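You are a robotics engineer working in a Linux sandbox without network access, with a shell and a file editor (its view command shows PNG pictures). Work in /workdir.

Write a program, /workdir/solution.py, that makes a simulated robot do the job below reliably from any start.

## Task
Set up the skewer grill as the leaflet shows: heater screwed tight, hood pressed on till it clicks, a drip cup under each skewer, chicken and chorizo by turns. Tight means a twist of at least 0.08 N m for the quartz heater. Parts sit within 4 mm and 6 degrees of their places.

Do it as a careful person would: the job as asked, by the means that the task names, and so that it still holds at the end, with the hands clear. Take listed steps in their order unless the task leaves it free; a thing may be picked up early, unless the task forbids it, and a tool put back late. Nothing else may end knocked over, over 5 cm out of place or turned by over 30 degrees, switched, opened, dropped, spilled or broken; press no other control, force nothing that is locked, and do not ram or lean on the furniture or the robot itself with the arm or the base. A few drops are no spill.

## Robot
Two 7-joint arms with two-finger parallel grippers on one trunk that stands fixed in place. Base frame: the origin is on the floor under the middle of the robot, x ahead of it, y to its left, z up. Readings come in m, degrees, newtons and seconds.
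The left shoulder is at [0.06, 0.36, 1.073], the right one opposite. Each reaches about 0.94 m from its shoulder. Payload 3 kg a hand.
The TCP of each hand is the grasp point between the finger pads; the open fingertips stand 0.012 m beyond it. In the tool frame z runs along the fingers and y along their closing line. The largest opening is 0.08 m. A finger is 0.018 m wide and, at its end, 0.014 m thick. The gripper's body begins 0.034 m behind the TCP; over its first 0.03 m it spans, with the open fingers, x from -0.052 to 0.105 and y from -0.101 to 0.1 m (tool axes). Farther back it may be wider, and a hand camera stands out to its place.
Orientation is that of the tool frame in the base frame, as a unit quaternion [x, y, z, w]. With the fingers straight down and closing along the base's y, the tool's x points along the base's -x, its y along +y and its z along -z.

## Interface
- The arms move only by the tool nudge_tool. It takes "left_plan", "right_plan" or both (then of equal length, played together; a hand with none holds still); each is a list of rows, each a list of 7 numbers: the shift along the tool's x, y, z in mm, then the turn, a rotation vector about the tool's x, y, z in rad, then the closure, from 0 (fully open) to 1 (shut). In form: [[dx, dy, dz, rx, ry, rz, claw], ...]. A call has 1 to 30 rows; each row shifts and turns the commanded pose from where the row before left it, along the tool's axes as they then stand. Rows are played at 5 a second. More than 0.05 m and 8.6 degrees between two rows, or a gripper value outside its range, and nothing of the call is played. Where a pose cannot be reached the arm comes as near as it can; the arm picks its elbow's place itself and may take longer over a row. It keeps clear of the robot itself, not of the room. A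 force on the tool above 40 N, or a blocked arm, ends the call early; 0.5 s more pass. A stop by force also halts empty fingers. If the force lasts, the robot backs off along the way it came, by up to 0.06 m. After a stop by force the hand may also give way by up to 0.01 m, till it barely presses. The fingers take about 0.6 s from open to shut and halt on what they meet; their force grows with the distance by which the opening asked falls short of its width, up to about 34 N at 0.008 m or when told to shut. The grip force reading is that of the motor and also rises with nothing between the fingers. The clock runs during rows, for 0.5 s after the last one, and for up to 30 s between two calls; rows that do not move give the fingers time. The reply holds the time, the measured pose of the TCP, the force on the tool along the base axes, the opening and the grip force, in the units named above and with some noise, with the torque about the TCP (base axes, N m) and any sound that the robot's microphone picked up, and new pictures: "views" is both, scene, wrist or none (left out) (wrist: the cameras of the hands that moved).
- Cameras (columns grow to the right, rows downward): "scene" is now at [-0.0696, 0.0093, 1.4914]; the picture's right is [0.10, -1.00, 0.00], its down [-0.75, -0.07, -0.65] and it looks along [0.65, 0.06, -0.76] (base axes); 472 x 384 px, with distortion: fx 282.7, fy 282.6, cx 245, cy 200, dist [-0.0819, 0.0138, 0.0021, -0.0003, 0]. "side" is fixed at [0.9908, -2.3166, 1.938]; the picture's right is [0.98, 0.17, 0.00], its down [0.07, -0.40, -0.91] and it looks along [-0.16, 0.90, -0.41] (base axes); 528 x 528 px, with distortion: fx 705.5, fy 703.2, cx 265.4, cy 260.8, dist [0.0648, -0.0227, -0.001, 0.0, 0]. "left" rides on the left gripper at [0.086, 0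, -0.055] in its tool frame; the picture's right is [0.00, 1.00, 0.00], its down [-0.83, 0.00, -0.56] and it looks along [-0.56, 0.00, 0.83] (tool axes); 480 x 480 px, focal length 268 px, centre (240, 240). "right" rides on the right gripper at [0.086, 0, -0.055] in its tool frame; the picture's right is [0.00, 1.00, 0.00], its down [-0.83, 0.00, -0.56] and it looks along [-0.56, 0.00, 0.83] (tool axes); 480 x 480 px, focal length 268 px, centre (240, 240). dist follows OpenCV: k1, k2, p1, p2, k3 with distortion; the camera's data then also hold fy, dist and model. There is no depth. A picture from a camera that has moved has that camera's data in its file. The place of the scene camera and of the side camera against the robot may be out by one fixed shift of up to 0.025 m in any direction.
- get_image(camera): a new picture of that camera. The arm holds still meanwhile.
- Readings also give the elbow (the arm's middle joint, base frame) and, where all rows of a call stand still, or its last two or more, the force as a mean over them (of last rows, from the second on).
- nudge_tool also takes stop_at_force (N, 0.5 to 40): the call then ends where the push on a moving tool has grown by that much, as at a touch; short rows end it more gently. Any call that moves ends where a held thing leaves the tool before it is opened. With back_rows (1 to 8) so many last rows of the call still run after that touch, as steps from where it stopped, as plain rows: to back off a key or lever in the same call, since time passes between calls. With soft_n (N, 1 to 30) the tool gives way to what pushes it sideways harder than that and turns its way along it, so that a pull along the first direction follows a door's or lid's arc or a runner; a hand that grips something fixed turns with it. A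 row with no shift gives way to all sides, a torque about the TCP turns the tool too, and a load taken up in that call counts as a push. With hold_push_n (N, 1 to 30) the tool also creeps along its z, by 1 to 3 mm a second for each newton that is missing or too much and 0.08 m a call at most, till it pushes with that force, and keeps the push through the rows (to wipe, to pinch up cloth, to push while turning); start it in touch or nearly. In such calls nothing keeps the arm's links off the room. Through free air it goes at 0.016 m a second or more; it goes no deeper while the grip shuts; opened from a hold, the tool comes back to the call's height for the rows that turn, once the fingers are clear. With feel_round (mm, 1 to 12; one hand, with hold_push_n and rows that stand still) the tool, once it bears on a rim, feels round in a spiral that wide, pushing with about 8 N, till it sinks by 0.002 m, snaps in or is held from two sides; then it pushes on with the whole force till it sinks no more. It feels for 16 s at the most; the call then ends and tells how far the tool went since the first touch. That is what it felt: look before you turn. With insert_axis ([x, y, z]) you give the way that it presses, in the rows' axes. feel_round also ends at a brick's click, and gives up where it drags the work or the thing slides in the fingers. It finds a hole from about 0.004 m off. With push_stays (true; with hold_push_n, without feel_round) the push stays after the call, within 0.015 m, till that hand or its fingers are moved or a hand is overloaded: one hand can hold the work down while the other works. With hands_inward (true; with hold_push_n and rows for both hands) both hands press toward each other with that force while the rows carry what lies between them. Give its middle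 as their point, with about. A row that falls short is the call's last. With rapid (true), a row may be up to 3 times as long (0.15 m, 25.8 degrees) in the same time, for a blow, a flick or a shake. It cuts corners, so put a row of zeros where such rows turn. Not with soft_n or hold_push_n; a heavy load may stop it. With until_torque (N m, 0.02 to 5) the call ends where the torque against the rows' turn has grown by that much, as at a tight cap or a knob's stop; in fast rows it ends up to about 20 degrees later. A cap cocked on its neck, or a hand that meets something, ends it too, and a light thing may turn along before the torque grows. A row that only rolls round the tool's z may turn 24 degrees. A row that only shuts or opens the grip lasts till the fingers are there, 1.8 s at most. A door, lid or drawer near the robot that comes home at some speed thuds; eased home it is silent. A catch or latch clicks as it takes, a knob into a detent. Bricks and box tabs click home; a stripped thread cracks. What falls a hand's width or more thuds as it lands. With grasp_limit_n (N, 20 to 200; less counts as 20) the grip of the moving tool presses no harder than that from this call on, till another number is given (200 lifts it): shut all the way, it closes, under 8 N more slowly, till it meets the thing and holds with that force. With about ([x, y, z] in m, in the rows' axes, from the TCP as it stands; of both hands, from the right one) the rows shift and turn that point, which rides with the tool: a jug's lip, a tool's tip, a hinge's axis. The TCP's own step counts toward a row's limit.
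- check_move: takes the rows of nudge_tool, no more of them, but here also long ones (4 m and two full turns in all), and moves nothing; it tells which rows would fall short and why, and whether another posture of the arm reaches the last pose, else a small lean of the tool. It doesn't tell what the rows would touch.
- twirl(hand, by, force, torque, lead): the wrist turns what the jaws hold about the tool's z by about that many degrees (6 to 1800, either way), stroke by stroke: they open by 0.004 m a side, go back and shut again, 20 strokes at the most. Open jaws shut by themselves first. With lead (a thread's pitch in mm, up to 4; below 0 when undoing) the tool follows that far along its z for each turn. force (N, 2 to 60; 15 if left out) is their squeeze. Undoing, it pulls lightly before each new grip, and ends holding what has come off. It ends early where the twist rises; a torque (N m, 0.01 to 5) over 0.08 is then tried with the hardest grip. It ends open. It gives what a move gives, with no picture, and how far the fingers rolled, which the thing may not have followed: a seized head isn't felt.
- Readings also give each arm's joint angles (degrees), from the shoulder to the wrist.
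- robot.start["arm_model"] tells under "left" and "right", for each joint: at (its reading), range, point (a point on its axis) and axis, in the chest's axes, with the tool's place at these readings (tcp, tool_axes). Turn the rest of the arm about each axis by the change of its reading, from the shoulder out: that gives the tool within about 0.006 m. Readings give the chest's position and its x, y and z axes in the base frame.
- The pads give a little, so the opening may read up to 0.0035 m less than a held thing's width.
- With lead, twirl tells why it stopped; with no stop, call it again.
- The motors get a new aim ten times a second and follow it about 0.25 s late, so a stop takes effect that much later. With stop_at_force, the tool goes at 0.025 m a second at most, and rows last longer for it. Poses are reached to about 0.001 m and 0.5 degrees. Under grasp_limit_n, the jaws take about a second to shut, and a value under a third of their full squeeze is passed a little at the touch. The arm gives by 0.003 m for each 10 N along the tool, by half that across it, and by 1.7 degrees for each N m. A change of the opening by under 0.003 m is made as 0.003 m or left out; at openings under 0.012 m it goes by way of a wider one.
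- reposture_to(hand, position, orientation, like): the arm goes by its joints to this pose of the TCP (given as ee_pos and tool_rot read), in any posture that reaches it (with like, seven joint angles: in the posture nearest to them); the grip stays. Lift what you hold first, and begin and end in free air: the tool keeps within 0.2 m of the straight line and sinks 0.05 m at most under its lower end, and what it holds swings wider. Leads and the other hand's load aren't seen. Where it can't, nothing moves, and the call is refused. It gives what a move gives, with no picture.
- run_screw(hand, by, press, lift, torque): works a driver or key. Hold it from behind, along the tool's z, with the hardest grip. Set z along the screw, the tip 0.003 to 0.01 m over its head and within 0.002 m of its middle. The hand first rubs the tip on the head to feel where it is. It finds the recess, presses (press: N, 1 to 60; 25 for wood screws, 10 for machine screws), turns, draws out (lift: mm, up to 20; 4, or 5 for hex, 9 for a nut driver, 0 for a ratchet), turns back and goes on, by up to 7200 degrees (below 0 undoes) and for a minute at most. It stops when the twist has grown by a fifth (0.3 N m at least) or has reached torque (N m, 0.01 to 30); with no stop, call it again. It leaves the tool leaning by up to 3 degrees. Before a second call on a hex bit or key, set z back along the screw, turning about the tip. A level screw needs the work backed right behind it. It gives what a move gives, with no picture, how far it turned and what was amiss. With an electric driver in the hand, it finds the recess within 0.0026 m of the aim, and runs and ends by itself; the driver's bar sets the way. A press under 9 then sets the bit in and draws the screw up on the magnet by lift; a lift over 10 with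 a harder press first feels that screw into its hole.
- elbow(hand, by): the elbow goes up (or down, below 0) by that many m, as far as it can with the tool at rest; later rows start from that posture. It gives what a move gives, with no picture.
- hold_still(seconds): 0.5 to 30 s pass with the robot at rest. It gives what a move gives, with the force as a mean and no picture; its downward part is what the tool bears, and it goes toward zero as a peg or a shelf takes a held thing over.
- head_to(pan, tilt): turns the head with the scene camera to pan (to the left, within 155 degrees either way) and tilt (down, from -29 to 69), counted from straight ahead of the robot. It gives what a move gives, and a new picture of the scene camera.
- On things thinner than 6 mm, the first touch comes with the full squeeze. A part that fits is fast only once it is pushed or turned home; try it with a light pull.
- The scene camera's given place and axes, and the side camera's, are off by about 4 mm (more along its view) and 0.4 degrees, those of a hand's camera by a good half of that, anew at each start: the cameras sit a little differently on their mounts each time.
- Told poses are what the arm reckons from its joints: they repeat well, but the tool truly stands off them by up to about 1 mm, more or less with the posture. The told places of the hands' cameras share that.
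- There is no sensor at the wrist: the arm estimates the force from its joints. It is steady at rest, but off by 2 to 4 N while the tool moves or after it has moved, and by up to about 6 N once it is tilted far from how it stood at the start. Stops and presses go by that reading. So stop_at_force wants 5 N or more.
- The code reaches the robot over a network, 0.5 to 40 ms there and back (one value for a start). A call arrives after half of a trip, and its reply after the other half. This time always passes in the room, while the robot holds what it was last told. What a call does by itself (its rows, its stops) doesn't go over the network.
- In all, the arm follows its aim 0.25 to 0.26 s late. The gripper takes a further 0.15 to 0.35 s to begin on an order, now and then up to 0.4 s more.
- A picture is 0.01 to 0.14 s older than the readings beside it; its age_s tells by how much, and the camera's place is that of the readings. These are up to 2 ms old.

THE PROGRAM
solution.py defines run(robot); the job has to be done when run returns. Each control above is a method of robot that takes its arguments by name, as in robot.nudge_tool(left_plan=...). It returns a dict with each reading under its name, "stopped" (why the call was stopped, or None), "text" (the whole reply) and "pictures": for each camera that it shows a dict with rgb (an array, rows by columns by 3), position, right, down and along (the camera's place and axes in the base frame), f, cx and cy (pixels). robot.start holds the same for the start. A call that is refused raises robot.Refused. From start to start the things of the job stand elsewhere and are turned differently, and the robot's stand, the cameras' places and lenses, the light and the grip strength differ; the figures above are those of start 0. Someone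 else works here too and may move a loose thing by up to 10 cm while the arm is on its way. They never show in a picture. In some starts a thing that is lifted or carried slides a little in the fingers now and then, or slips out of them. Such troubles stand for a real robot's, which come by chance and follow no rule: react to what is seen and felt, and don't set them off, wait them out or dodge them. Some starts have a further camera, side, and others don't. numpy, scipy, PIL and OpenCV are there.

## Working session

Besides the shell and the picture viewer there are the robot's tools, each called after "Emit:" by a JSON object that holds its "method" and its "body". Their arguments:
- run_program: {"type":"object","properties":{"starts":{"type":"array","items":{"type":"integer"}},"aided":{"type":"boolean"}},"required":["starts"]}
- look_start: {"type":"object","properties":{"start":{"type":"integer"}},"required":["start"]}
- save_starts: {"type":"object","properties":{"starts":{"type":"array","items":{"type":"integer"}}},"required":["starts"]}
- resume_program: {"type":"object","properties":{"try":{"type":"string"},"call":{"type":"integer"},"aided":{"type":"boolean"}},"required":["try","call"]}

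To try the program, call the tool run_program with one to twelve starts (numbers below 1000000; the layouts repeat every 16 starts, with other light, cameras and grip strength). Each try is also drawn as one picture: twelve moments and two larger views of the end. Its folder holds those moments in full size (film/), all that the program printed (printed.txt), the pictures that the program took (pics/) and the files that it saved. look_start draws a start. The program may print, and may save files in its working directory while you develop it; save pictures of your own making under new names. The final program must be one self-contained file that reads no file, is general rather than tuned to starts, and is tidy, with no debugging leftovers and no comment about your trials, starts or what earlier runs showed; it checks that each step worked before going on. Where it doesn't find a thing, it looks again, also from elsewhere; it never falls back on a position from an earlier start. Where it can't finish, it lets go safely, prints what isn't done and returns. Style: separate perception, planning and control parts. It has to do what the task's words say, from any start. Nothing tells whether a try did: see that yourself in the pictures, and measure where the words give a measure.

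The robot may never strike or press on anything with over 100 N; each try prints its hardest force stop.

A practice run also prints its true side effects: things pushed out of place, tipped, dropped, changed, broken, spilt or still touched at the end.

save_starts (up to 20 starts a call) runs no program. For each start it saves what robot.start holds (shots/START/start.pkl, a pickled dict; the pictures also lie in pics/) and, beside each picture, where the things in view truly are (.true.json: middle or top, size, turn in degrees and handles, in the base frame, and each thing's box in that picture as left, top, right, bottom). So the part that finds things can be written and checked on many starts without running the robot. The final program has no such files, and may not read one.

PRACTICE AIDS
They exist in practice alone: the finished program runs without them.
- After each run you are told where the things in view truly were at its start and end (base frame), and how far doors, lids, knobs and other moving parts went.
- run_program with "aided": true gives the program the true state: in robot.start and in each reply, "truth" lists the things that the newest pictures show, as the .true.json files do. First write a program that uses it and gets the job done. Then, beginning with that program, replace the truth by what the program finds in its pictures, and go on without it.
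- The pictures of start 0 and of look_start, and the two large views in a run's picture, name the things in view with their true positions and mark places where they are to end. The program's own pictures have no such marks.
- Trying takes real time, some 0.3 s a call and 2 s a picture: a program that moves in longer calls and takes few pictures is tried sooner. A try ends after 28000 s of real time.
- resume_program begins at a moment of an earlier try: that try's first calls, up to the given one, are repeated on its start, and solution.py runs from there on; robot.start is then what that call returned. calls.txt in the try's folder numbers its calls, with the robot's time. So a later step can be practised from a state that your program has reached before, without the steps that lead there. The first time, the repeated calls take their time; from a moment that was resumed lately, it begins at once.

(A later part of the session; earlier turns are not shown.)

```bash
cd /workdir && cat src/c_plan.py
```

```text
# ======================================================================================
# Planning
# ======================================================================================

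UPPER_ARM, FOREARM, WRIST_BACK, WRIST_ASIDE = 0.3266, 0.3928, 0.207, 0.088
APPROACH = 0.07          # length of the last, straight way to a grip
LIFT = 0.05              # height of the first, straight way up with a part
FINGER_GAP = 6 * MM      # room on each side of a part when the fingers come and go
LEAST_CLEARANCE = 5 * MM
GOOD_CLEARANCE = 22 * MM


def arm_posture(side, pose):
    """Stretch from shoulder to wrist, wrist bend, forearm twist and wrist roll, elbow up."""
    to_flange = pose.p - WRIST_BACK * pose.z - SHOULDER[side]
    ahead = unit(to_flange * [1, 1, 0])
    across = np.cross(UP, ahead)
    guide = unit(ahead - 0.3 * UP)
    aside = unit(guide - (guide @ pose.z) * pose.z)
    to_wrist = to_flange - WRIST_ASIDE * aside
    stretch = norm(to_wrist)
    cosine = (stretch ** 2 + FOREARM ** 2 - UPPER_ARM ** 2) / (2 * stretch * FOREARM)
    dip = np.arccos(min(cosine, 1.0)) - np.arcsin(to_wrist[2] / stretch) + np.radians(12.1)
    forearm = np.cos(dip) * ahead - np.sin(dip) * UP
    bend = np.degrees(np.arctan2(forearm @ aside, forearm @ pose.z))
    twist = np.degrees(np.arcsin(np.clip(across @ pose.z, -1, 1)))
    roll = wrap(SIDES[side] * azimuth_of([-aside @ pose.R[:, 0], -aside @ pose.R[:, 1]]), -45)
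    return SHOULDER[side] + to_wrist, forearm, stretch, bend, twist, roll


def strain(side, pose):
    """How awkward a tool pose is for the arm; infinite where it cannot be taken."""
    _, _, stretch, bend, twist, roll = arm_posture(side, pose)
    if not (0.3 < stretch < 0.7175 and bend > -27 and abs(twist) < 50 and -190 < roll < 100):
        return np.inf
    return ((max(stretch - 0.685, 0) / 0.02) ** 2 + (twist / 35) ** 2 + (roll / 150) ** 2
            + (max(abs(roll + 45) - 120, 0) / 20) ** 2)


def box_points(x, y, z, spacing):
    """Points on the faces of a box, given in mm."""
    axes = [np.linspace(a, b, int(np.ceil(abs(b - a) / spacing)) + 1) for a, b in (x, y, z)]
    grid = np.array(list(product(*axes)))
    on_face = np.isin(grid[:, 0], x) | np.isin(grid[:, 1], y) | np.isin(grid[:, 2], z)
    return grid[on_face] * MM


def ring_points(radius, heights, count):
    return np.array([radius * heading(360 * i / count) + h * UP for h in heights for i in range(count)]) * MM


@lru_cache(maxsize=None)
def hand_points(opening):
    """Points on the gripper in the tool frame: those of the fingertips, and all others."""
    half = opening / 2 / MM
    tips = [box_points((-9, 9), (s * half, s * (half + 14.5)), (-7, 12), 10) for s in (-1, 1)]
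    rest = [box_points((-10, 10), (s * (half + 15), s * (half + 27)), (-36, -20), 12) for s in (-1, 1)]
    rest += [box_points((-20, 20), (-102, 102), (-125, -34), 21),
             box_points((-53, -29), (-18, 18), (-80, -44), 18),
             box_points((76, 99), (-13, 13), (-80, -50), 16),
             box_points((99, 112), (-13, 13), (-75, -62), 26),
             box_points((35, 75), (-5, 5), (-92, -76), 20),
             ring_points(45, range(-110, -200, -25), 14),
             box_points((25, 68), (25, 68), (-145, -115), 22)]
    return np.vstack(tips), np.vstack(rest)


@lru_cache(maxsize=None)
def part_points(kind):
    return np.vstack([ring_points(radius, np.linspace(bottom, top, int((top - bottom) / 15) + 2), 10)
                      for _, _, radius, bottom, top in kind.hull])


class Obstacles:
    """The table top and the hulls of some things."""

    def __init__(self, world, without=None):
        rows = [(*thing.pose.outward(np.array([x, y, (bottom + top) / 2]) * MM), *thing.pose.z,
                 radius * MM, (top - bottom) / 2 * MM)
                for thing in world.things(without) for x, y, radius, bottom, top in thing.kind.hull]
        rows = np.array(rows)
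        self.middle, self.axis, self.radius, self.half = rows[:, :3], rows[:, 3:6], rows[:, 6], rows[:, 7]
        self.table = world.table

    def distance(self, points, table=True):
        """The least distance of these points from any obstacle."""
        along = points @ self.axis.T - np.sum(self.middle * self.axis, axis=1)
        square = np.sum(points ** 2, axis=1)[:, None] - 2 * points @ self.middle.T + np.sum(self.middle ** 2, axis=1)
        out = np.sqrt(np.maximum(square - along ** 2, 0)) - self.radius
        over = np.abs(along) - self.half
        least = np.where((out > 0) & (over > 0), np.sqrt(out ** 2 + over ** 2), np.maximum(out, over)).min()
        return min(least, points[:, 2].min() - self.table) if table else least

    def clearance(self, side, pose, opening, load=None):
        """Room round the hand, wrist and load. Fingertips work close to things and need less."""
        tips, rest = hand_points(round(opening, 3))
        if load is not None:
            rest = np.vstack([rest, load.pose.outward(part_points(load.kind))])
        wrist, forearm, *_ = arm_posture(side, pose)
        across = unit(np.cross(UP, forearm))
        links = np.array([wrist - back * forearm + out * across
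                          for back in (0, 0.06, 0.12) for out in (-0.06, 0, 0.06)])
        return min(self.distance(pose.outward(rest)), 3 * self.distance(pose.outward(tips) + 4 * MM * UP),
                   self.distance(links) - 0.055)


@dataclass(frozen=True)
class Grip:
    """How the tool stands to a part: turned about its axis, tilted, and short of the axis."""
    azimuth: float
    tilt: float
    short: float = 0.0

    def tool_pose(self, thing, table):
        upright = align(UP, thing.pose.z)
        pose = Pose(thing.point(thing.kind.grip_height) - self.short * upright @ heading(self.azimuth),
                    upright @ tool_axes(self.azimuth, self.tilt))
        lowest = pose.outward(hand_points(open_width(thing.kind))[0])[:, 2].min()
        return pose.raised(max(table + 2.5 * MM - lowest, 0.0))


@dataclass(frozen=True)
class Transfer:
    """One hand takes a part with one grip and sets it down with another turn of the same grip."""
    cost: float
    side: str
    thing: Thing
    target: Thing
    take: Grip
    put: Grip
    early: float = 0.0   # height over its seat at which the part is let go


def open_width(kind):
    return round(kind.grip_width * MM + 2 * FINGER_GAP, 3)


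def way_cost(side, poses, opening, obstacles):
    """The cost of a few tool poses that a hand has to pass through."""
    cost = 0.0
    for pose in poses:
        cost = max(cost, strain(side, pose))
        if cost == np.inf:
            return cost
    room = GOOD_CLEARANCE
    for pose in poses:
        room = min(room, obstacles.clearance(side, pose, opening))
        if room < LEAST_CLEARANCE:
            return np.inf
    return cost + ((GOOD_CLEARANCE - room) / (7 * MM)) ** 2


def best_grip(side, thing, tilt, short, obstacles, rise):
    """The cheapest grip of this tilt on a part that is to rise, or come down, by so much."""
    best = (np.inf, None)
    for azimuth in range(0, 360, 8):
        grip = Grip(azimuth, tilt, short)
        pose = grip.tool_pose(thing, obstacles.table)
        way = [pose, pose.raised(rise / 2), pose.raised(rise), pose.backed(APPROACH)]
        if strain(side, pose) < best[0]:
            cost = way_cost(side, way, open_width(thing.kind), obstacles)
            if cost < best[0]:
                best = (cost, grip)
    return best


def best_put(side, target, tilt, short, obstacles):
    """Cost, grip and height of release. A cup on its spindle may slide down the last bit."""
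    on_spindle = target.kind is CUP and target.pose.p[2] > obstacles.table + 0.03
    best = (np.inf, None, 0.0)
    for early in (0.0, 0.008, 0.016) if on_spindle else (0.0,):
        if best[0] > 100 * early:
            rise = max(target.kind.entry * MM + 0.02, 0.1 if on_spindle else 0.05) - early
            cost, grip = best_grip(side, Thing(target.kind, target.pose.raised(early)), tilt, short, obstacles, rise)
            if cost + 100 * early < best[0]:
                best = (cost + 100 * early, grip, early)
    return best


def plan_transfer(world, things, target, tilts):
    """The best way to bring one of these parts to the target in one go, or None."""
    best = None
    at_target = Obstacles(world, without=things[0] if len(things) == 1 else None)
    around = {thing: Obstacles(world, without=thing) for thing in things}
    for short, (rank, tilt), side in product((0.0, 4 * MM, 8 * MM), enumerate(tilts), SIDES):
        cost = 0.1 * rank + (short / (3 * MM)) ** 2
        short = np.copysign(short, tilt)
        if best and cost >= best.cost:
            continue
        put_cost, put, early = best_put(side, target, tilt, short, at_target)
        for thing in things:
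            if put is None or (best and cost + put_cost >= best.cost):
                break
            take_cost, take = best_grip(side, thing, tilt, short, around[thing], LIFT)
            if take and (best is None or cost + put_cost + take_cost < best.cost):
                best = Transfer(cost + put_cost + take_cost, side, thing, target, take, put, early)
    return best


def plan_regrip(world, things, seat):
    """A transfer to a bare spot of the table from which a part can go on to its seat, or None."""
    obstacles = Obstacles(world)
    spots = [p for p in world.bare if obstacles.distance(p[None] + 5 * MM * UP, table=False) > 0.06]
    spots.sort(key=lambda p: max(norm(p - shoulder) for shoulder in SHOULDER.values()))
    for spot in spots[:8]:
        parked = Thing(seat.kind, Pose(spot))
        if plan_transfer(world, [parked], seat, seat.kind.tilts):
            transfer = plan_transfer(world, things, parked, seat.kind.tilts)
            if transfer:
                return transfer
    return None


TURN_SCALE = 0.25   # metres of a way that one radian of turning counts as


def to_state(side, pose):
    """A pose as six numbers: place, turn about the vertical as the wrist counts it, and swing."""
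    swing = align(-UP, pose.z)
    middle = azimuth_of(pose.p - SHOULDER[side]) + SIDES[side] * arm_posture(side, pose)[-1]
    azimuth = wrap(azimuth_of(-(swing.T @ pose.R)[:, 0]), middle)
    swing = Rotation.from_matrix(swing).as_rotvec() @ turn(UP, azimuth)
    return np.r_[pose.p, TURN_SCALE * np.radians(azimuth), TURN_SCALE * swing[:2]]


def to_pose(state):
    swing = Rotation.from_rotvec(np.r_[state[4:] / TURN_SCALE, 0]).as_matrix()
    return Pose(state[:3], turn(UP, np.degrees(state[3] / TURN_SCALE)) @ swing @ FINGERS_DOWN)


def between(a, b, step):
    """States from a (left out) to b, at most one step apart."""
    return np.linspace(a, b, int(norm(b - a) / step) + 2)[1:]


class Router:
    """Finds ways through free air for one hand, with or without a load."""

    def __init__(self, side, opening, obstacles, load=None):
        self.side, self.opening, self.obstacles, self.load = side, opening, obstacles, load
        self.ends, self.wanted = [], GOOD_CLEARANCE
        self.random = np.random.default_rng(0)

    def room(self, pose):
        return self.obstacles.clearance(self.side, pose, self.opening, self.load)

    def free(self, state):
        """Near the ends of the way a state needs little more room than they have."""
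        pose = to_pose(state)
        needed = min(self.wanted, *(min(room - MM, LEAST_CLEARANCE) + 0.25 * norm((state - end)[[0, 1, 3]])
                                    for end, room in self.ends))
        reached = norm(state - self.ends[0][0]) < 0.08 or strain(self.side, pose) < np.inf
        return reached and self.room(pose) >= needed

    def clear(self, *states):
        return all(self.free(state) for a, b in zip(states, states[1:]) for state in between(a, b, 0.015))

    def route(self, start, end):
        """The states at the corners of a way from start to end, or None."""
        a, b = to_state(self.side, start), to_state(self.side, end)
        self.ends = [(a, self.room(start)), (b, self.room(end))]
        for self.wanted in (GOOD_CLEARANCE, 12 * MM, 7 * MM):
            way = self.over_the_top(a, b) or self.explore(a, b)
            if way:
                return way
        return None

    def over_the_top(self, a, b):
        for height in max(a[2], b[2]) + np.arange(0, 0.31, 0.02):
            top_a, top_b = np.r_[a[:2], height, a[3:]], np.r_[b[:2], height, b[3:]]
            if self.clear(top_a, top_b) and self.clear(a, top_a) and self.clear(top_b, b):
                return [a, top_a, top_b, b]
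        return None

    def explore(self, a, b):
        """Grows a random tree from each end till they meet, and straightens the way found."""
        trees = [[[a]], [[b]]]
        low, high = np.minimum(a, b) - [0.2, 0.2, 0, 0.15, 0, 0], np.maximum(a, b) + [0.1, 0.2, 0.25, 0.15, 0, 0]
        for count in range(600):
            branch = self.grow(trees[count % 2], self.random.uniform(low, high))
            other = self.grow(trees[1 - count % 2], branch[-1])
            if np.allclose(branch[-1], other[-1]):
                way = branch + other[-2::-1]
                return self.straighten(way[::-1] if count % 2 else way)
        return None

    def grow(self, tree, aim):
        branch = tree[np.argmin(norm(np.array([branch[-1] for branch in tree]) - aim))]
        for state in between(branch[-1], aim, 0.029):
            if not self.clear(branch[-1], state):
                break
            branch = branch + [state]
            tree.append(branch)
        return branch

    def straighten(self, way):
        corners, at = [way[0]], 0
        while at < len(way) - 1:
            at = next((i for i in range(len(way) - 1, at, -1) if self.clear(way[at], way[i])), at + 1)
            corners.append(way[at])
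        return corners
```

```bash
cd /workdir && cat src/d_ctl.py src/stub.py
```

```text
# ======================================================================================
# Control
# ======================================================================================

FULL_OPENING = 0.08


class Setback(Exception):
    """A step did not work; the job looks again and retries."""


class Arm:
    """One arm. Every move starts from the pose that was last measured."""

    def __init__(self, robot, side):
        self.robot, self.side = robot, side
        self.reply = robot.start
        self.closure = float(np.clip(1 - self.opening / FULL_OPENING, 0, 1))
        self.load = None   # the part in the fingers, with its pose in the tool frame

    @property
    def pose(self):
        return Pose(np.array(self.reply[f"{self.side}_ee_pos"]),
                    Rotation.from_quat(self.reply[f"{self.side}_tool_rot"]).as_matrix())

    @property
    def opening(self):
        return self.reply[f"{self.side}_gripper_width"]

    @property
    def heard(self):
        return str(self.reply.get("heard", ""))

    def play(self, poses, **options):
        """Plays one row for each pose, and returns why it stopped early, or None."""
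        rows = []
        for before, after in zip([self.pose, *poses], poses):
            step = before.inverse() @ after
            rows.append([*map(float, step.p / MM), *map(float, Rotation.from_matrix(step.R).as_rotvec()), self.closure])
        for first in range(0, len(rows), 30):
            self.reply = self.robot.nudge_tool(**{f"{self.side}_plan": rows[first:first + 30]}, **options)
            if self.load and self.opening < 0.6 * self.load.kind.grip_width * MM:
                name, self.load = self.load.kind.name, None
                raise Setback(f"the {name} left the fingers")
            if self.reply["stopped"]:
                return self.reply["stopped"]
        return None

    def line(self, goal, step):
        return [to_pose(state) for state in between(to_state(self.side, self.pose), to_state(self.side, goal), step)]

    def travel(self, corners):
        """Follows a way through free air, easing into and out of its corners."""
        step = 0.028 if self.load else 0.035
        poses = []
        for a, b in zip(corners, corners[1:]):
            if norm(b - a) > MM:
                shares = np.linspace(0, np.pi, int(np.pi / 2 * norm(b - a) / step) + 3)[1:]
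                poses += [to_pose(a + (b - a) * (1 - np.cos(share)) / 2) for share in shares]
        stopped = self.play(poses + [to_pose(corners[-1])])
        if stopped:
            raise Setback(f"a move was stopped: {stopped}")

    def settle(self, goal, tolerance=0.35 * MM):
        """Takes out what is left between the tool and a pose close by."""
        for _ in range(3):
            if norm(to_state(self.side, self.pose) - to_state(self.side, goal)) < 3 * tolerance \
                    and norm(self.pose.p - goal.p) < tolerance:
                break
            if self.play(self.line(goal, 0.005) + [goal], stop_at_force=10):
                raise Setback("the hand met something")
        if norm(self.pose.p - goal.p) > 3 * MM:
            raise Setback("the arm does not reach its aim")

    def feel(self, goal, force, step):
        """Moves straight toward a pose; True if it met this force on the way."""
        return bool(self.play(self.line(goal, step) + [goal], stop_at_force=force))

    def open_to(self, opening):
        self.load = None
        self.closure = float(np.clip(1 - opening / FULL_OPENING, 0, 1))
        self.play([self.pose] * 2)

    def shut(self, force):
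        self.closure = 1.0
        self.play([self.pose] * 2, grasp_limit_n=force)

    def twirl(self, **how):
        self.reply = self.robot.twirl(hand=self.side, **how)
        self.closure = float(np.clip(1 - self.opening / FULL_OPENING, 0, 1))
        return self.reply["fingers rolled"], self.reply["stopped"]
import pickle,time
np.set_printoptions(suppress=True,precision=4)
K={'red grill base':BASE,'quartz heater':HEATER,'slotted heater guard':GUARD,'guard hood':HOOD,'drip cup':CUP,'chicken skewer':CHICKEN,'chorizo skewer':CHORIZO}
PARK={s:Pose(np.array([0.47,0.36*g,1.08]),tool_axes(-30*g,0)) for s,g in SIDES.items()}
def view_pose(target,dist,az,tilt):
    R=tool_axes(az,tilt);return Pose(np.array(target)-R@(CAMERA_ALONG*dist+CAMERA_PLACE),R)
class Job:
    def __init__(s,robot):
        s.robot=robot;s.arms={h:Arm(robot,h) for h in SIDES};s.w=World();s.n=0
    def snap(s,h,tag):
        r=s.robot.get_image(camera=h);s.n+=1
        pickle.dump({**(s.arms[h].reply if h in SIDES else {}),**r,'filled':[(x.kind.name,x.spindle) for x in s.w.filled]},open(f'p{s.n:03d}_{tag}.pkl','wb'))
        out=[]
        for t in r['truth']:
            if t['name'] in K:
                k=K[t['name']];th=Thing(k,Pose(np.r_[t['centre'][:2],t['centre'][2]-t['size'][2]/2],turn(UP,t['yaw'])));th.t=t;out.append(th)
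        return out
    def goto(s,h,pose,skip=None):
        a=s.arms[h];t0=time.time();w=Router(h,a.opening,Obstacles(s.w,skip),a.load).route(a.pose,pose)
        if not w: raise Setback('no route')
        if time.time()-t0>2:print('  route time',time.time()-t0,np.array(w))
        a.travel(w)
        if norm(a.pose.p-pose.p)>0.004 or any('reach' in k for k in a.reply): print('  SHORT',a.pose.p,pose.p,[v for k,v in a.reply.items() if 'reach' in k])
    def post(s,h,tag): print('  ',tag,s.arms[h].pose.p,s.arms[h].reply[h+'_joint angles'],np.round(arm_posture(h,s.arms[h].pose)[2:],3),s.arms[h].reply[h+'_wrist_force'])
    def park(s,h):
        if norm(s.arms[h].pose.p-PARK[h].p)>0.02: s.goto(h,PARK[h])
    def upd(s,T,first=False):
        w=s.w
        w.base=[t for t in T if t.kind is BASE][0];w.loose=[]
        for t in T:
            if t.kind is not BASE and norm((t.pose.p-w.base.pose.p)[:2])>0.11 and not any(norm(t.pose.p-o.pose.p)<0.01 for o in w.loose): w.loose.append(t)
        if first:
            w.fixtures=[Thing(RACK_SOCKET,Pose(np.r_[t.pose.p[:2],0.74])) for t in w.loose if t.kind in(CHICKEN,CHORIZO)]
            w.bare=[np.array([x,y,0.74]) for x in np.arange(0.58,0.8,0.03) for y in np.arange(-0.3,0.3,0.03)]
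    def survey(s):
        T=[]
        for h,tg,az in(('left',[0.78,0.22,0.76],15),('left',[0.78,0.2,0.76],-25),('right',[0.78,-0.28,0.84],-15),('right',[0.78,-0.26,0.84],25)):
            s.goto(h,view_pose(tg,0.38,az,0));T+=s.snap(h,'survey')
        s.upd(T)
    def transfer(s,p,slot):
        h=p.side;a=s.arms[h];k=p.thing.kind;w=s.w
        s.park('left' if h=='right' else 'right')
        a.open_to(open_width(k))
        s.goto(h,p.take.tool_pose(p.thing,w.table).backed(APPROACH))
        T=[t for t in s.snap(h,k.name+'_hover') if t.kind is k and norm(t.pose.p-p.thing.pose.p)<0.005]
        if not T: raise Setback('MOVED')
        g=p.take.tool_pose(T[0],w.table)
        if a.feel(g,7,0.005): raise Setback('touch on approach')
        a.settle(g);s.post(h,'grasp')
        T=[t for t in s.snap(h,k.name+'_between') if t.kind is k and norm(t.pose.p-p.thing.pose.p)<0.005]
        if not T: raise Setback('MOVED late')
        a.shut(200);print('   width',a.opening,a.reply[h+'_grasp_force'])
        a.load=Thing(k,a.pose.inverse()@T[0].pose);w.loose.remove(p.thing)
        a.play(a.line(a.pose.raised(LIFT),0.008))
        put=p.put.tool_pose(p.target,w.table)
        up=(k.entry*MM if slot else 0)+0.012
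        s.goto(h,put.raised(up));a.settle(put.raised(up))
        T=s.snap(h,k.name+'_above');c=a.pose.outward(a.load.middle)
        t=min([t for t in T if t.kind is k],key=lambda t:norm(t.middle-c));d=t.middle-c
        print('   inhand',np.round(d*1000,1),t.t['tilt'],'SLID' if norm(d)>0.0025 or t.t['tilt']>2 else '')
        for b in T:
            if b.kind is BASE:
                if norm(b.pose.p-w.base.pose.p)>0.002:print('   BASE MOVED',b.pose.p-w.base.pose.p)
                w.base=b
        tg=w.seat(slot) if slot else p.target
        put=a.pose.shifted(tg.middle-t.middle);a.settle(put.raised(up))
        hit=a.feel(put.raised(p.early or -0.004),6,0.004 if k is GUARD else 0.0025);s.post(h,'put')
        left=a.pose.p[2]-put.p[2]-p.early;print('   hit',hit,round(left*1000,1))
        if k is HOOD:
            a.feel(put.raised(-0.018),28,0.001);print('   heard',a.heard,a.pose.p[2]-put.p[2])
        s.snap(h,k.name+'_seated')
        a.open_to(a.opening+0.009)
        if slot:w.filled.add(slot)
        else:w.loose.append(tg)
        a.play(a.line(a.pose.backed(APPROACH),0.012))
        T=s.snap(h,k.name+'_done');t=min([t for t in T if t.kind is k],key=lambda t:norm(t.middle-tg.middle));print('   result',np.round((t.middle-tg.middle)*1000,1),t.t['tilt'])
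def run(robot):
    j=Job(robot);w=j.w;j.upd(j.snap('scene','scene')+j.snap('left','start')+j.snap('right','start'),True)
    for h in SIDES:j.park(h)
    robot.head_to(pan=0,tilt=42);j.snap('scene','scene')
    for h,g in SIDES.items():
        for az,tilt,d in((10,25,0.3),(-35,0,0.24),(-90,10,0.24),(-35,30,0.22)):
            j.goto(h,view_pose(w.base.point(50),d,az*g,tilt));j.snap(h,'calib')
        j.park(h)
    j.survey();j.upd(w.loose+[w.base],True)
    slots=[Slot(HEATER),Slot(GUARD),Slot(HOOD)]+[Slot(CUP,j) for j in (1,2,0,3,5,4)]+[Slot(CHICKEN,j) for j in (2,4,0)]+[Slot(CHORIZO,j) for j in (3,1,5)]
    for s in slots:
        for att in range(4):
            if s in w.filled:break
            try:
                c=[t for t in w.loose if t.kind is s.kind and (not hasattr(t,'t') or t.t['tilt']<8)]
                if not c: print(s,'none upright');break
                p=plan_transfer(w,c,w.seat(s),s.kind.tilts);sl=s
                if not p:p=plan_regrip(w,c,w.seat(s));sl=None
                if not p: print(s,'NO PLAN');break
                print(s,'' if sl else 'REGRIP',round(p.cost,1),p.side,p.take,p.put.azimuth,p.early,j.arms[p.side].reply['time_s'])
                j.transfer(p,sl)
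                if s.kind is HEATER and sl:
                    j.park('left');a=j.arms['right'];a.open_to(0.044);g=Grip(25,0).tool_pose(w.seat(s),0.74)
                    j.goto('right',g.raised(0.06));j.snap('right','screw');a.feel(g,7,0.005);a.settle(g)
                    print('   twirl',a.twirl(by=1100,force=20,torque=0.2,lead=4));a.play(a.line(a.pose.raised(0.06),0.015));j.snap('right','screwed')
            except Setback as e:
                a=j.arms[p.side];print('SETBACK',e,a.pose.p,a.reply['time_s'],a.reply['stopped'],a.heard)
                a.open_to(0.07);a.play(a.line(a.pose.raised(0.06),0.015));old=w.loose+[w.base]
                j.park(p.side);j.survey()
                for t in w.loose+[w.base]:
                    if not any(norm(t.pose.p-o.pose.p)<0.004 for o in old):print('   NEW',t.t,'from',p.thing.pose.p)
    for h in SIDES:j.park(h)
    for h,g in SIDES.items():
        j.goto(h,view_pose(w.base.point(120),0.3,-20*g,20));j.snap(h,'final');j.park(h)
    print(' '*3000)
```

```bash
cd /workdir && for s in 2 7 8; do echo == $s; grep -E "SETBACK|SLID|MOVED|NEW|SHORT|REGRIP|route time|NO PLAN" runs/009_start$s/printed.txt | cut -c1-400; done; head -60 runs/009_start7/printed.txt | cut -c1-250; ls runs/009_start7 | head -40; du -sh runs/*; df -h . | tail -1
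```

```text
== 2
   inhand [ 0.4  0.4 -7.1] 1 SLID
== 7
   inhand [ -0.1   0.5 -14.5] 0 SLID
== 8
cup on spindle 1 REGRIP 0.0 left Grip(azimuth=0, tilt=15, short=np.float64(0.0)) 328 0.0 398.5
heater  0.0 left Grip(azimuth=344, tilt=30, short=np.float64(0.0)) 328 0.0 66.4
   grasp [0.8765 0.1492 0.8567] [-6.2, 63.9, 30.0, 67.5, -44.4, 27.6, 20.6] [ 0.669 21.344 -0.945 -2.328] [1.9, -1.2, -1.2]
   width 0.0278 38.3
   inhand [-0.1  0.2 -0.4] 0 
   put [0.6521 0.0029 0.911 ] [-3.4, 34.5, 32.4, 111.5, -55.2, 14.0, 38.3] [ 0.513  5.48  -0.69  -2.249] [-4.4, 1.6, 0.5]
   hit True -0.2
   result [ 0. -1. -0.] 0
   twirl (895.0, 'the twist at the wrist rose to the torque asked for')
guard  4.6 left Grip(azimuth=352, tilt=50, short=np.float64(0.004)) 328 0.0 111.7
   grasp [0.964  0.204  0.8676] [2.6, 82.8, 16.8, 34.6, -34.3, 14.8, 18.4] [ 0.716 11.655  1.677  5.18 ] [3.1, -1.1, -2.3]
   width 0.0466 38.3
   inhand [ -0.1   0.5 -14.5] 0 SLID
   put [0.6504 0.0035 0.9273] [60.7, 39.0, -41.9, 117.9, -41.9, -30.0, 54.0] [  0.481 -24.513   0.014  -0.51 ] [2.0, -1.6, 0.3]
   hit True -0.2
   result [1. 0. 0.] 0
hood  0.8 left Grip(azimuth=0, tilt=25, short=np.float64(0.0)) 328 0.0 253.1
   grasp [0.9122 0.3466 0.7746] [-11.9, 76.4, 23.6, 51.1, -36.0, 32.6, 16.2] [ 0.701 28.952  0.728  1.799] [1.5, -0.9, -1.8]
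   width 0.0204 38.4
   inhand [-0.4 -1.3 -0. ] 0 
   put [0.6541 0.0022 0.952 ] [-7.3, 31.3, 39.5, 110.3, -41.4, 24.3, 26.9] [ 0.527 18.008 -0.218 -1.01 ] [0.6, -0.7, 0.7]
   hit True 1.1
   heard snap -0.00029999999999996696
   result [0. 0. 0.] 0
cup on spindle 2  4.4 left Grip(azimuth=0, tilt=-10, short=np.float64(-0.0)) 264 0.016 293.6
   grasp [0.7773 0.3568 0.7577] [-18.0, 65.3, 28.1, 66.9, -28.3, 64.8, 12.4] [ 0.674 61.19  -0.369  0.074] [-0.2, 0.8, 1.0]
   width 0.0516 38.5
   inhand [0.4 0.2 0.4] 0 
   put [ 0.702  -0.0561  0.8175] [15.0, 69.7, 39.3, 54.5, -47.9, 73.9, -44.3] [  0.695  65.521   8.787 -58.398] [-0.3, -0.7, 0.8]
   hit False 0.4
   result [-0.9 -0.6  0. ] 0
cup on spindle 3  3.5 left Grip(azimuth=0, tilt=20, short=np.float64(0.0)) 240 0.016 342.3
   grasp [0.6836 0.3473 0.758 ] [-13.3, 42.1, 8.2, 115.8, -53.0, 3.6, 44.2] [ 0.493 -1.574  0.689  1.674] [2.3, -1.0, 0.3]
   width 0.0516 38.4
   inhand [-0.7 -0.3 -0.2] 1 
   put [0.7276 0.0174 0.8181] [-10.6, 74.7, 57.8, 66.9, -40.0, 64.2, -82.5] [   0.672   59.456  -19.784 -103.461] [-0.6, -1.1, 3.1]
   hit False 0.0
   result [-0.6  0.5  0. ] 0
cup on spindle 1  3.1 left Grip(azimuth=328, tilt=20, short=np.float64(0.0)) 16 0.008 391.3
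   grasp [0.7059 0.225  0.7576] [-19.9, 50.7, 27.3, 108.2, -47.7, 11.4, 8.8] [  0.531   5.957  -7.99  -27.219] [1.1, -1.4, -0.5]
   width 0.0504 38.2
   inhand [ 0.1 -0.4 -0.1] 1 
   put [ 0.6286 -0.0704  0.8105] [15.4, 49.7, 28.4, 92.1, -58.6, 43.5, 92.9] [ 0.593 30.907 16.916 64.869] [1.7, -0.8, 0.0]
   hit False 0.6
   result [-0.3 -0.1  0. ] 0
cup on spindle 4  1.9 left Grip(azimuth=320, tilt=20, short=np.float64(0.0)) 256 0.0 435.3
   grasp [0.8137 0.2198 0.7566] [-21.1, 68.6, 38.8, 79.0, -45.7, 30.4, -10.3] [  0.638  23.783  -9.93  -36.868] [0.0, -1.5, 0.5]
   width 0.0496 37.9
   inhand [ 0.6 -0.2  0.2] 0 
   put [0.6773 0.0723 0.8007] [-26.5, 67.4, 57.6, 94.7, -45.6, 46.8, -61.8] [  0.588  39.654 -19.897 -90.948] [0.8, 0.0, 2.7]
   hit True 0.3
   result [-0.7 -0.9  0. ] 0
cup on spindle 6  2.3 left Grip(azimuth=224, tilt=20, short=np.float64(0.0)) 8 0.0 478.4
   grasp [0.7158 0.1408 0.7571] [-24.1, 77.7, 58.7, 75.3, -46.6, 67.1, -102.5] [   0.65    58.054  -16.416 -125.801] [-1.7, 0.0, 1.9]
   width 0.05 37.7
   inhand [0.1 0.3 0.4] 0 
   put [ 0.5793 -0.0128  0.801 ] [9.7, 40.5, 27.3, 110.6, -65.8, 32.2, 94.4] [ 0.514 16.679 14.834 55.417] [0.9, -1.2, -0.5]
   hit True 0.3
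   result [ 0.6 -0.5  0. ] 0
cup on spindle 5  1.9 left Grip(azimuth=272, tilt=20, short=np.float64(0.0)) 312 0.0 524.5
   grasp [0.7975 0.1431 0.7579] [-18.5, 78.9, 52.2, 65.5, -40.6, 51.5, -63.8] [  0.675  47.268 -19.735 -83.676] [-0.6, -1.3, 2.2]
calls.txt
film
film.png
p001_scene.pkl
p002_start.pkl
p003_start.pkl
p004_scene.pkl
p005_calib.pkl
p006_calib.pkl
p007_calib.pkl
p008_calib.pkl
p009_calib.pkl
p010_calib.pkl
p011_calib.pkl
p012_calib.pkl
p013_survey.pkl
p014_survey.pkl
p015_survey.pkl
p016_survey.pkl
p017_heater_hover.pkl
p018_heater_between.pkl
p019_heater_above.pkl
p020_heater_seated.pkl
p021_heater_done.pkl
p022_screw.pkl
p023_screwed.pkl
p024_guard_hover.pkl
p025_guard_between.pkl
p026_guard_above.pkl
p027_guard_seated.pkl
p028_guard_done.pkl
p029_hood_hover.pkl
p030_hood_between.pkl
p031_hood_above.pkl
p032_hood_seated.pkl
p033_hood_done.pkl
p034_cup_hover.pkl
p035_cup_between.pkl
p036_cup_above.pkl
p037_cup_seated.pkl
1.4M	runs/002_start1
19M	runs/003_start0
19M	runs/004_start0
14M	runs/005_start0
34M	runs/006_start0
9.6M	runs/007_start0
6.7M	runs/008_start0
102M	runs/009_start2
97M	runs/009_start7
103M	runs/009_start8
/dev/vda        252G  1.9G   80G   3% /
```

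```bash
cd /workdir && cat cam0.py mont.py tr.py; cat runs/009_start7/calls.txt | head -30 | cut -c1-200
```

```text
import numpy as np,cv2,pickle
class Cam:
    def __init__(s,p):
        s.rgb=p['rgb'];s.pos=np.array(p['position']);s.R=np.array([p['right'],p['down'],p['along']]).T
        u,_,vt=np.linalg.svd(s.R);s.R=u@vt
        s.f=p['f'];s.c=np.array([p['cx'],p['cy']])-0.5
    def proj(s,P):
        q=(np.asarray(P)-s.pos)@s.R
        return q[...,:2]/q[...,2:]*s.f+s.c
    def ray(s,uv):
        d=np.r_[(np.array(uv)-s.c)/s.f,1];return s.R@d/np.linalg.norm(d)
    def plane(s,o,a,b,half,res):
        g=np.arange(-half[0],half[0],res);h=np.arange(-half[1],half[1],res)
        P=np.array(o)+g[None,:,None]*np.array(a)+h[:,None,None]*np.array(b)
        uv=s.proj(P).astype(np.float32)
        im=cv2.remap(s.rgb,uv[...,0],uv[...,1],cv2.INTER_CUBIC)[...,::-1].copy()
        for k in range(-30,31):
            x=int(round((k*0.01+half[0])/res));y=int(round((k*0.01+half[1])/res))
            cv2.line(im,(x,0),(x,12),(0,255,255));cv2.putText(im,str(k*10),(x+2,22),0,0.35,(0,255,255))
            cv2.line(im,(0,y),(12,y),(0,255,255));cv2.putText(im,str(-k*10),(14,y+4),0,0.35,(0,255,255))
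            for j in range(-30,31): cv2.circle(im,(x,int(round((j*0.01+half[1])/res))),1,(255,0,255),-1)
        return im
    def top(s,o,half,res): return s.plane(o,[0,-1,0],[-1,0,0],(half,half),res)
    def side(s,o,half,res):
        d=np.array(o)-s.pos;d[2]=0;d/=np.linalg.norm(d)
        return s.plane(o,np.cross(d,[0,0,1]),[0,0,-1],half,res)
def load(f):
    d=pickle.load(open(f,'rb'));return Cam(list(d['pictures'].values())[0])
import sys,pickle,cv2,numpy as np
# mont.py out cols scale files...
out,cols,sc=sys.argv[1],int(sys.argv[2]),float(sys.argv[3])
ims=[]
for f in sys.argv[4:]:
    if f.endswith('pkl'):
        d=pickle.load(open(f,'rb')); k=list(d['pictures'])[0]; im=d['pictures'][k]['rgb'][...,::-1]
        if k in('left','right'): im=im[::-1,::-1]
    else:
        im=cv2.imread(f)
        if 'left' in f or 'right' in f: im=im[::-1,::-1]
    im=cv2.resize(im,None,fx=sc,fy=sc,interpolation=cv2.INTER_CUBIC if sc>1 else cv2.INTER_AREA).copy()
    cv2.putText(im,f.split('/')[-1],(5,15),0,0.5,(0,255,255),1)
    ims.append(im)
H=max(i.shape[0] for i in ims);W=max(i.shape[1] for i in ims)
rows=(len(ims)+cols-1)//cols
m=np.zeros((rows*H,cols*W,3),np.uint8)
for n,i in enumerate(ims): m[n//cols*H:n//cols*H+i.shape[0],n%cols*W:n%cols*W+i.shape[1]]=i
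cv2.imwrite(out,m)
import json,glob,pickle,numpy as np
def truth(i):
    d={}
    for f in glob.glob(f'shots/{i}/pics/*.true.json'):
        for t in json.load(open(f))['things']:
            d[(t['name'],tuple(t.get('centre',t.get('top',[0]))))]=t
    return sorted(d.values(),key=lambda t:t['name'])
if __name__=='__main__':
  for i in range(16):
    s=pickle.load(open(f'shots/{i}/start.pkl','rb'))
    print('==',i,s['left_ee_pos'],s['right_ee_pos'],s['left_tool_rot'],s['right_tool_rot'],s['chest position'],s['head pan, tilt'],s['pictures']['scene']['position'],s['pictures']['scene']['f'],s['pictures']['left']['f'])
    last=None
    for t in truth(i):
        if t['name']!=last: print('\n  ' if last else '  ',t['name'],t['size'],t['foot_top_z'],t['yaw'] if 'base' in t['name'] else '',end=' ')
        print(t['centre'][:2],end='')
        last=t['name']
    print()
1 0.1 s get_image
2 0.1 s get_image
3 0.1 s get_image
4 3.8 s nudge_tool
5 7.1 s nudge_tool
6 8.1 s head_to
7 8.2 s get_image
8 14.7 s nudge_tool
9 15.8 s nudge_tool
10 15.8 s get_image
11 19.6 s nudge_tool
12 19.6 s get_image
13 23.3 s nudge_tool
14 23.3 s get_image
15 27.4 s nudge_tool
16 27.4 s get_image
17 34.0 s nudge_tool
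18 34.9 s nudge_tool
19 41.0 s nudge_tool
20 41.0 s get_image
21 44.7 s nudge_tool
22 44.7 s get_image
23 48.5 s nudge_tool
24 48.5 s get_image
25 52.6 s nudge_tool
26 52.6 s get_image
27 58.5 s nudge_tool
28 63.2 s nudge_tool
29 63.2 s get_image
30 66.4 s nudge_tool
```

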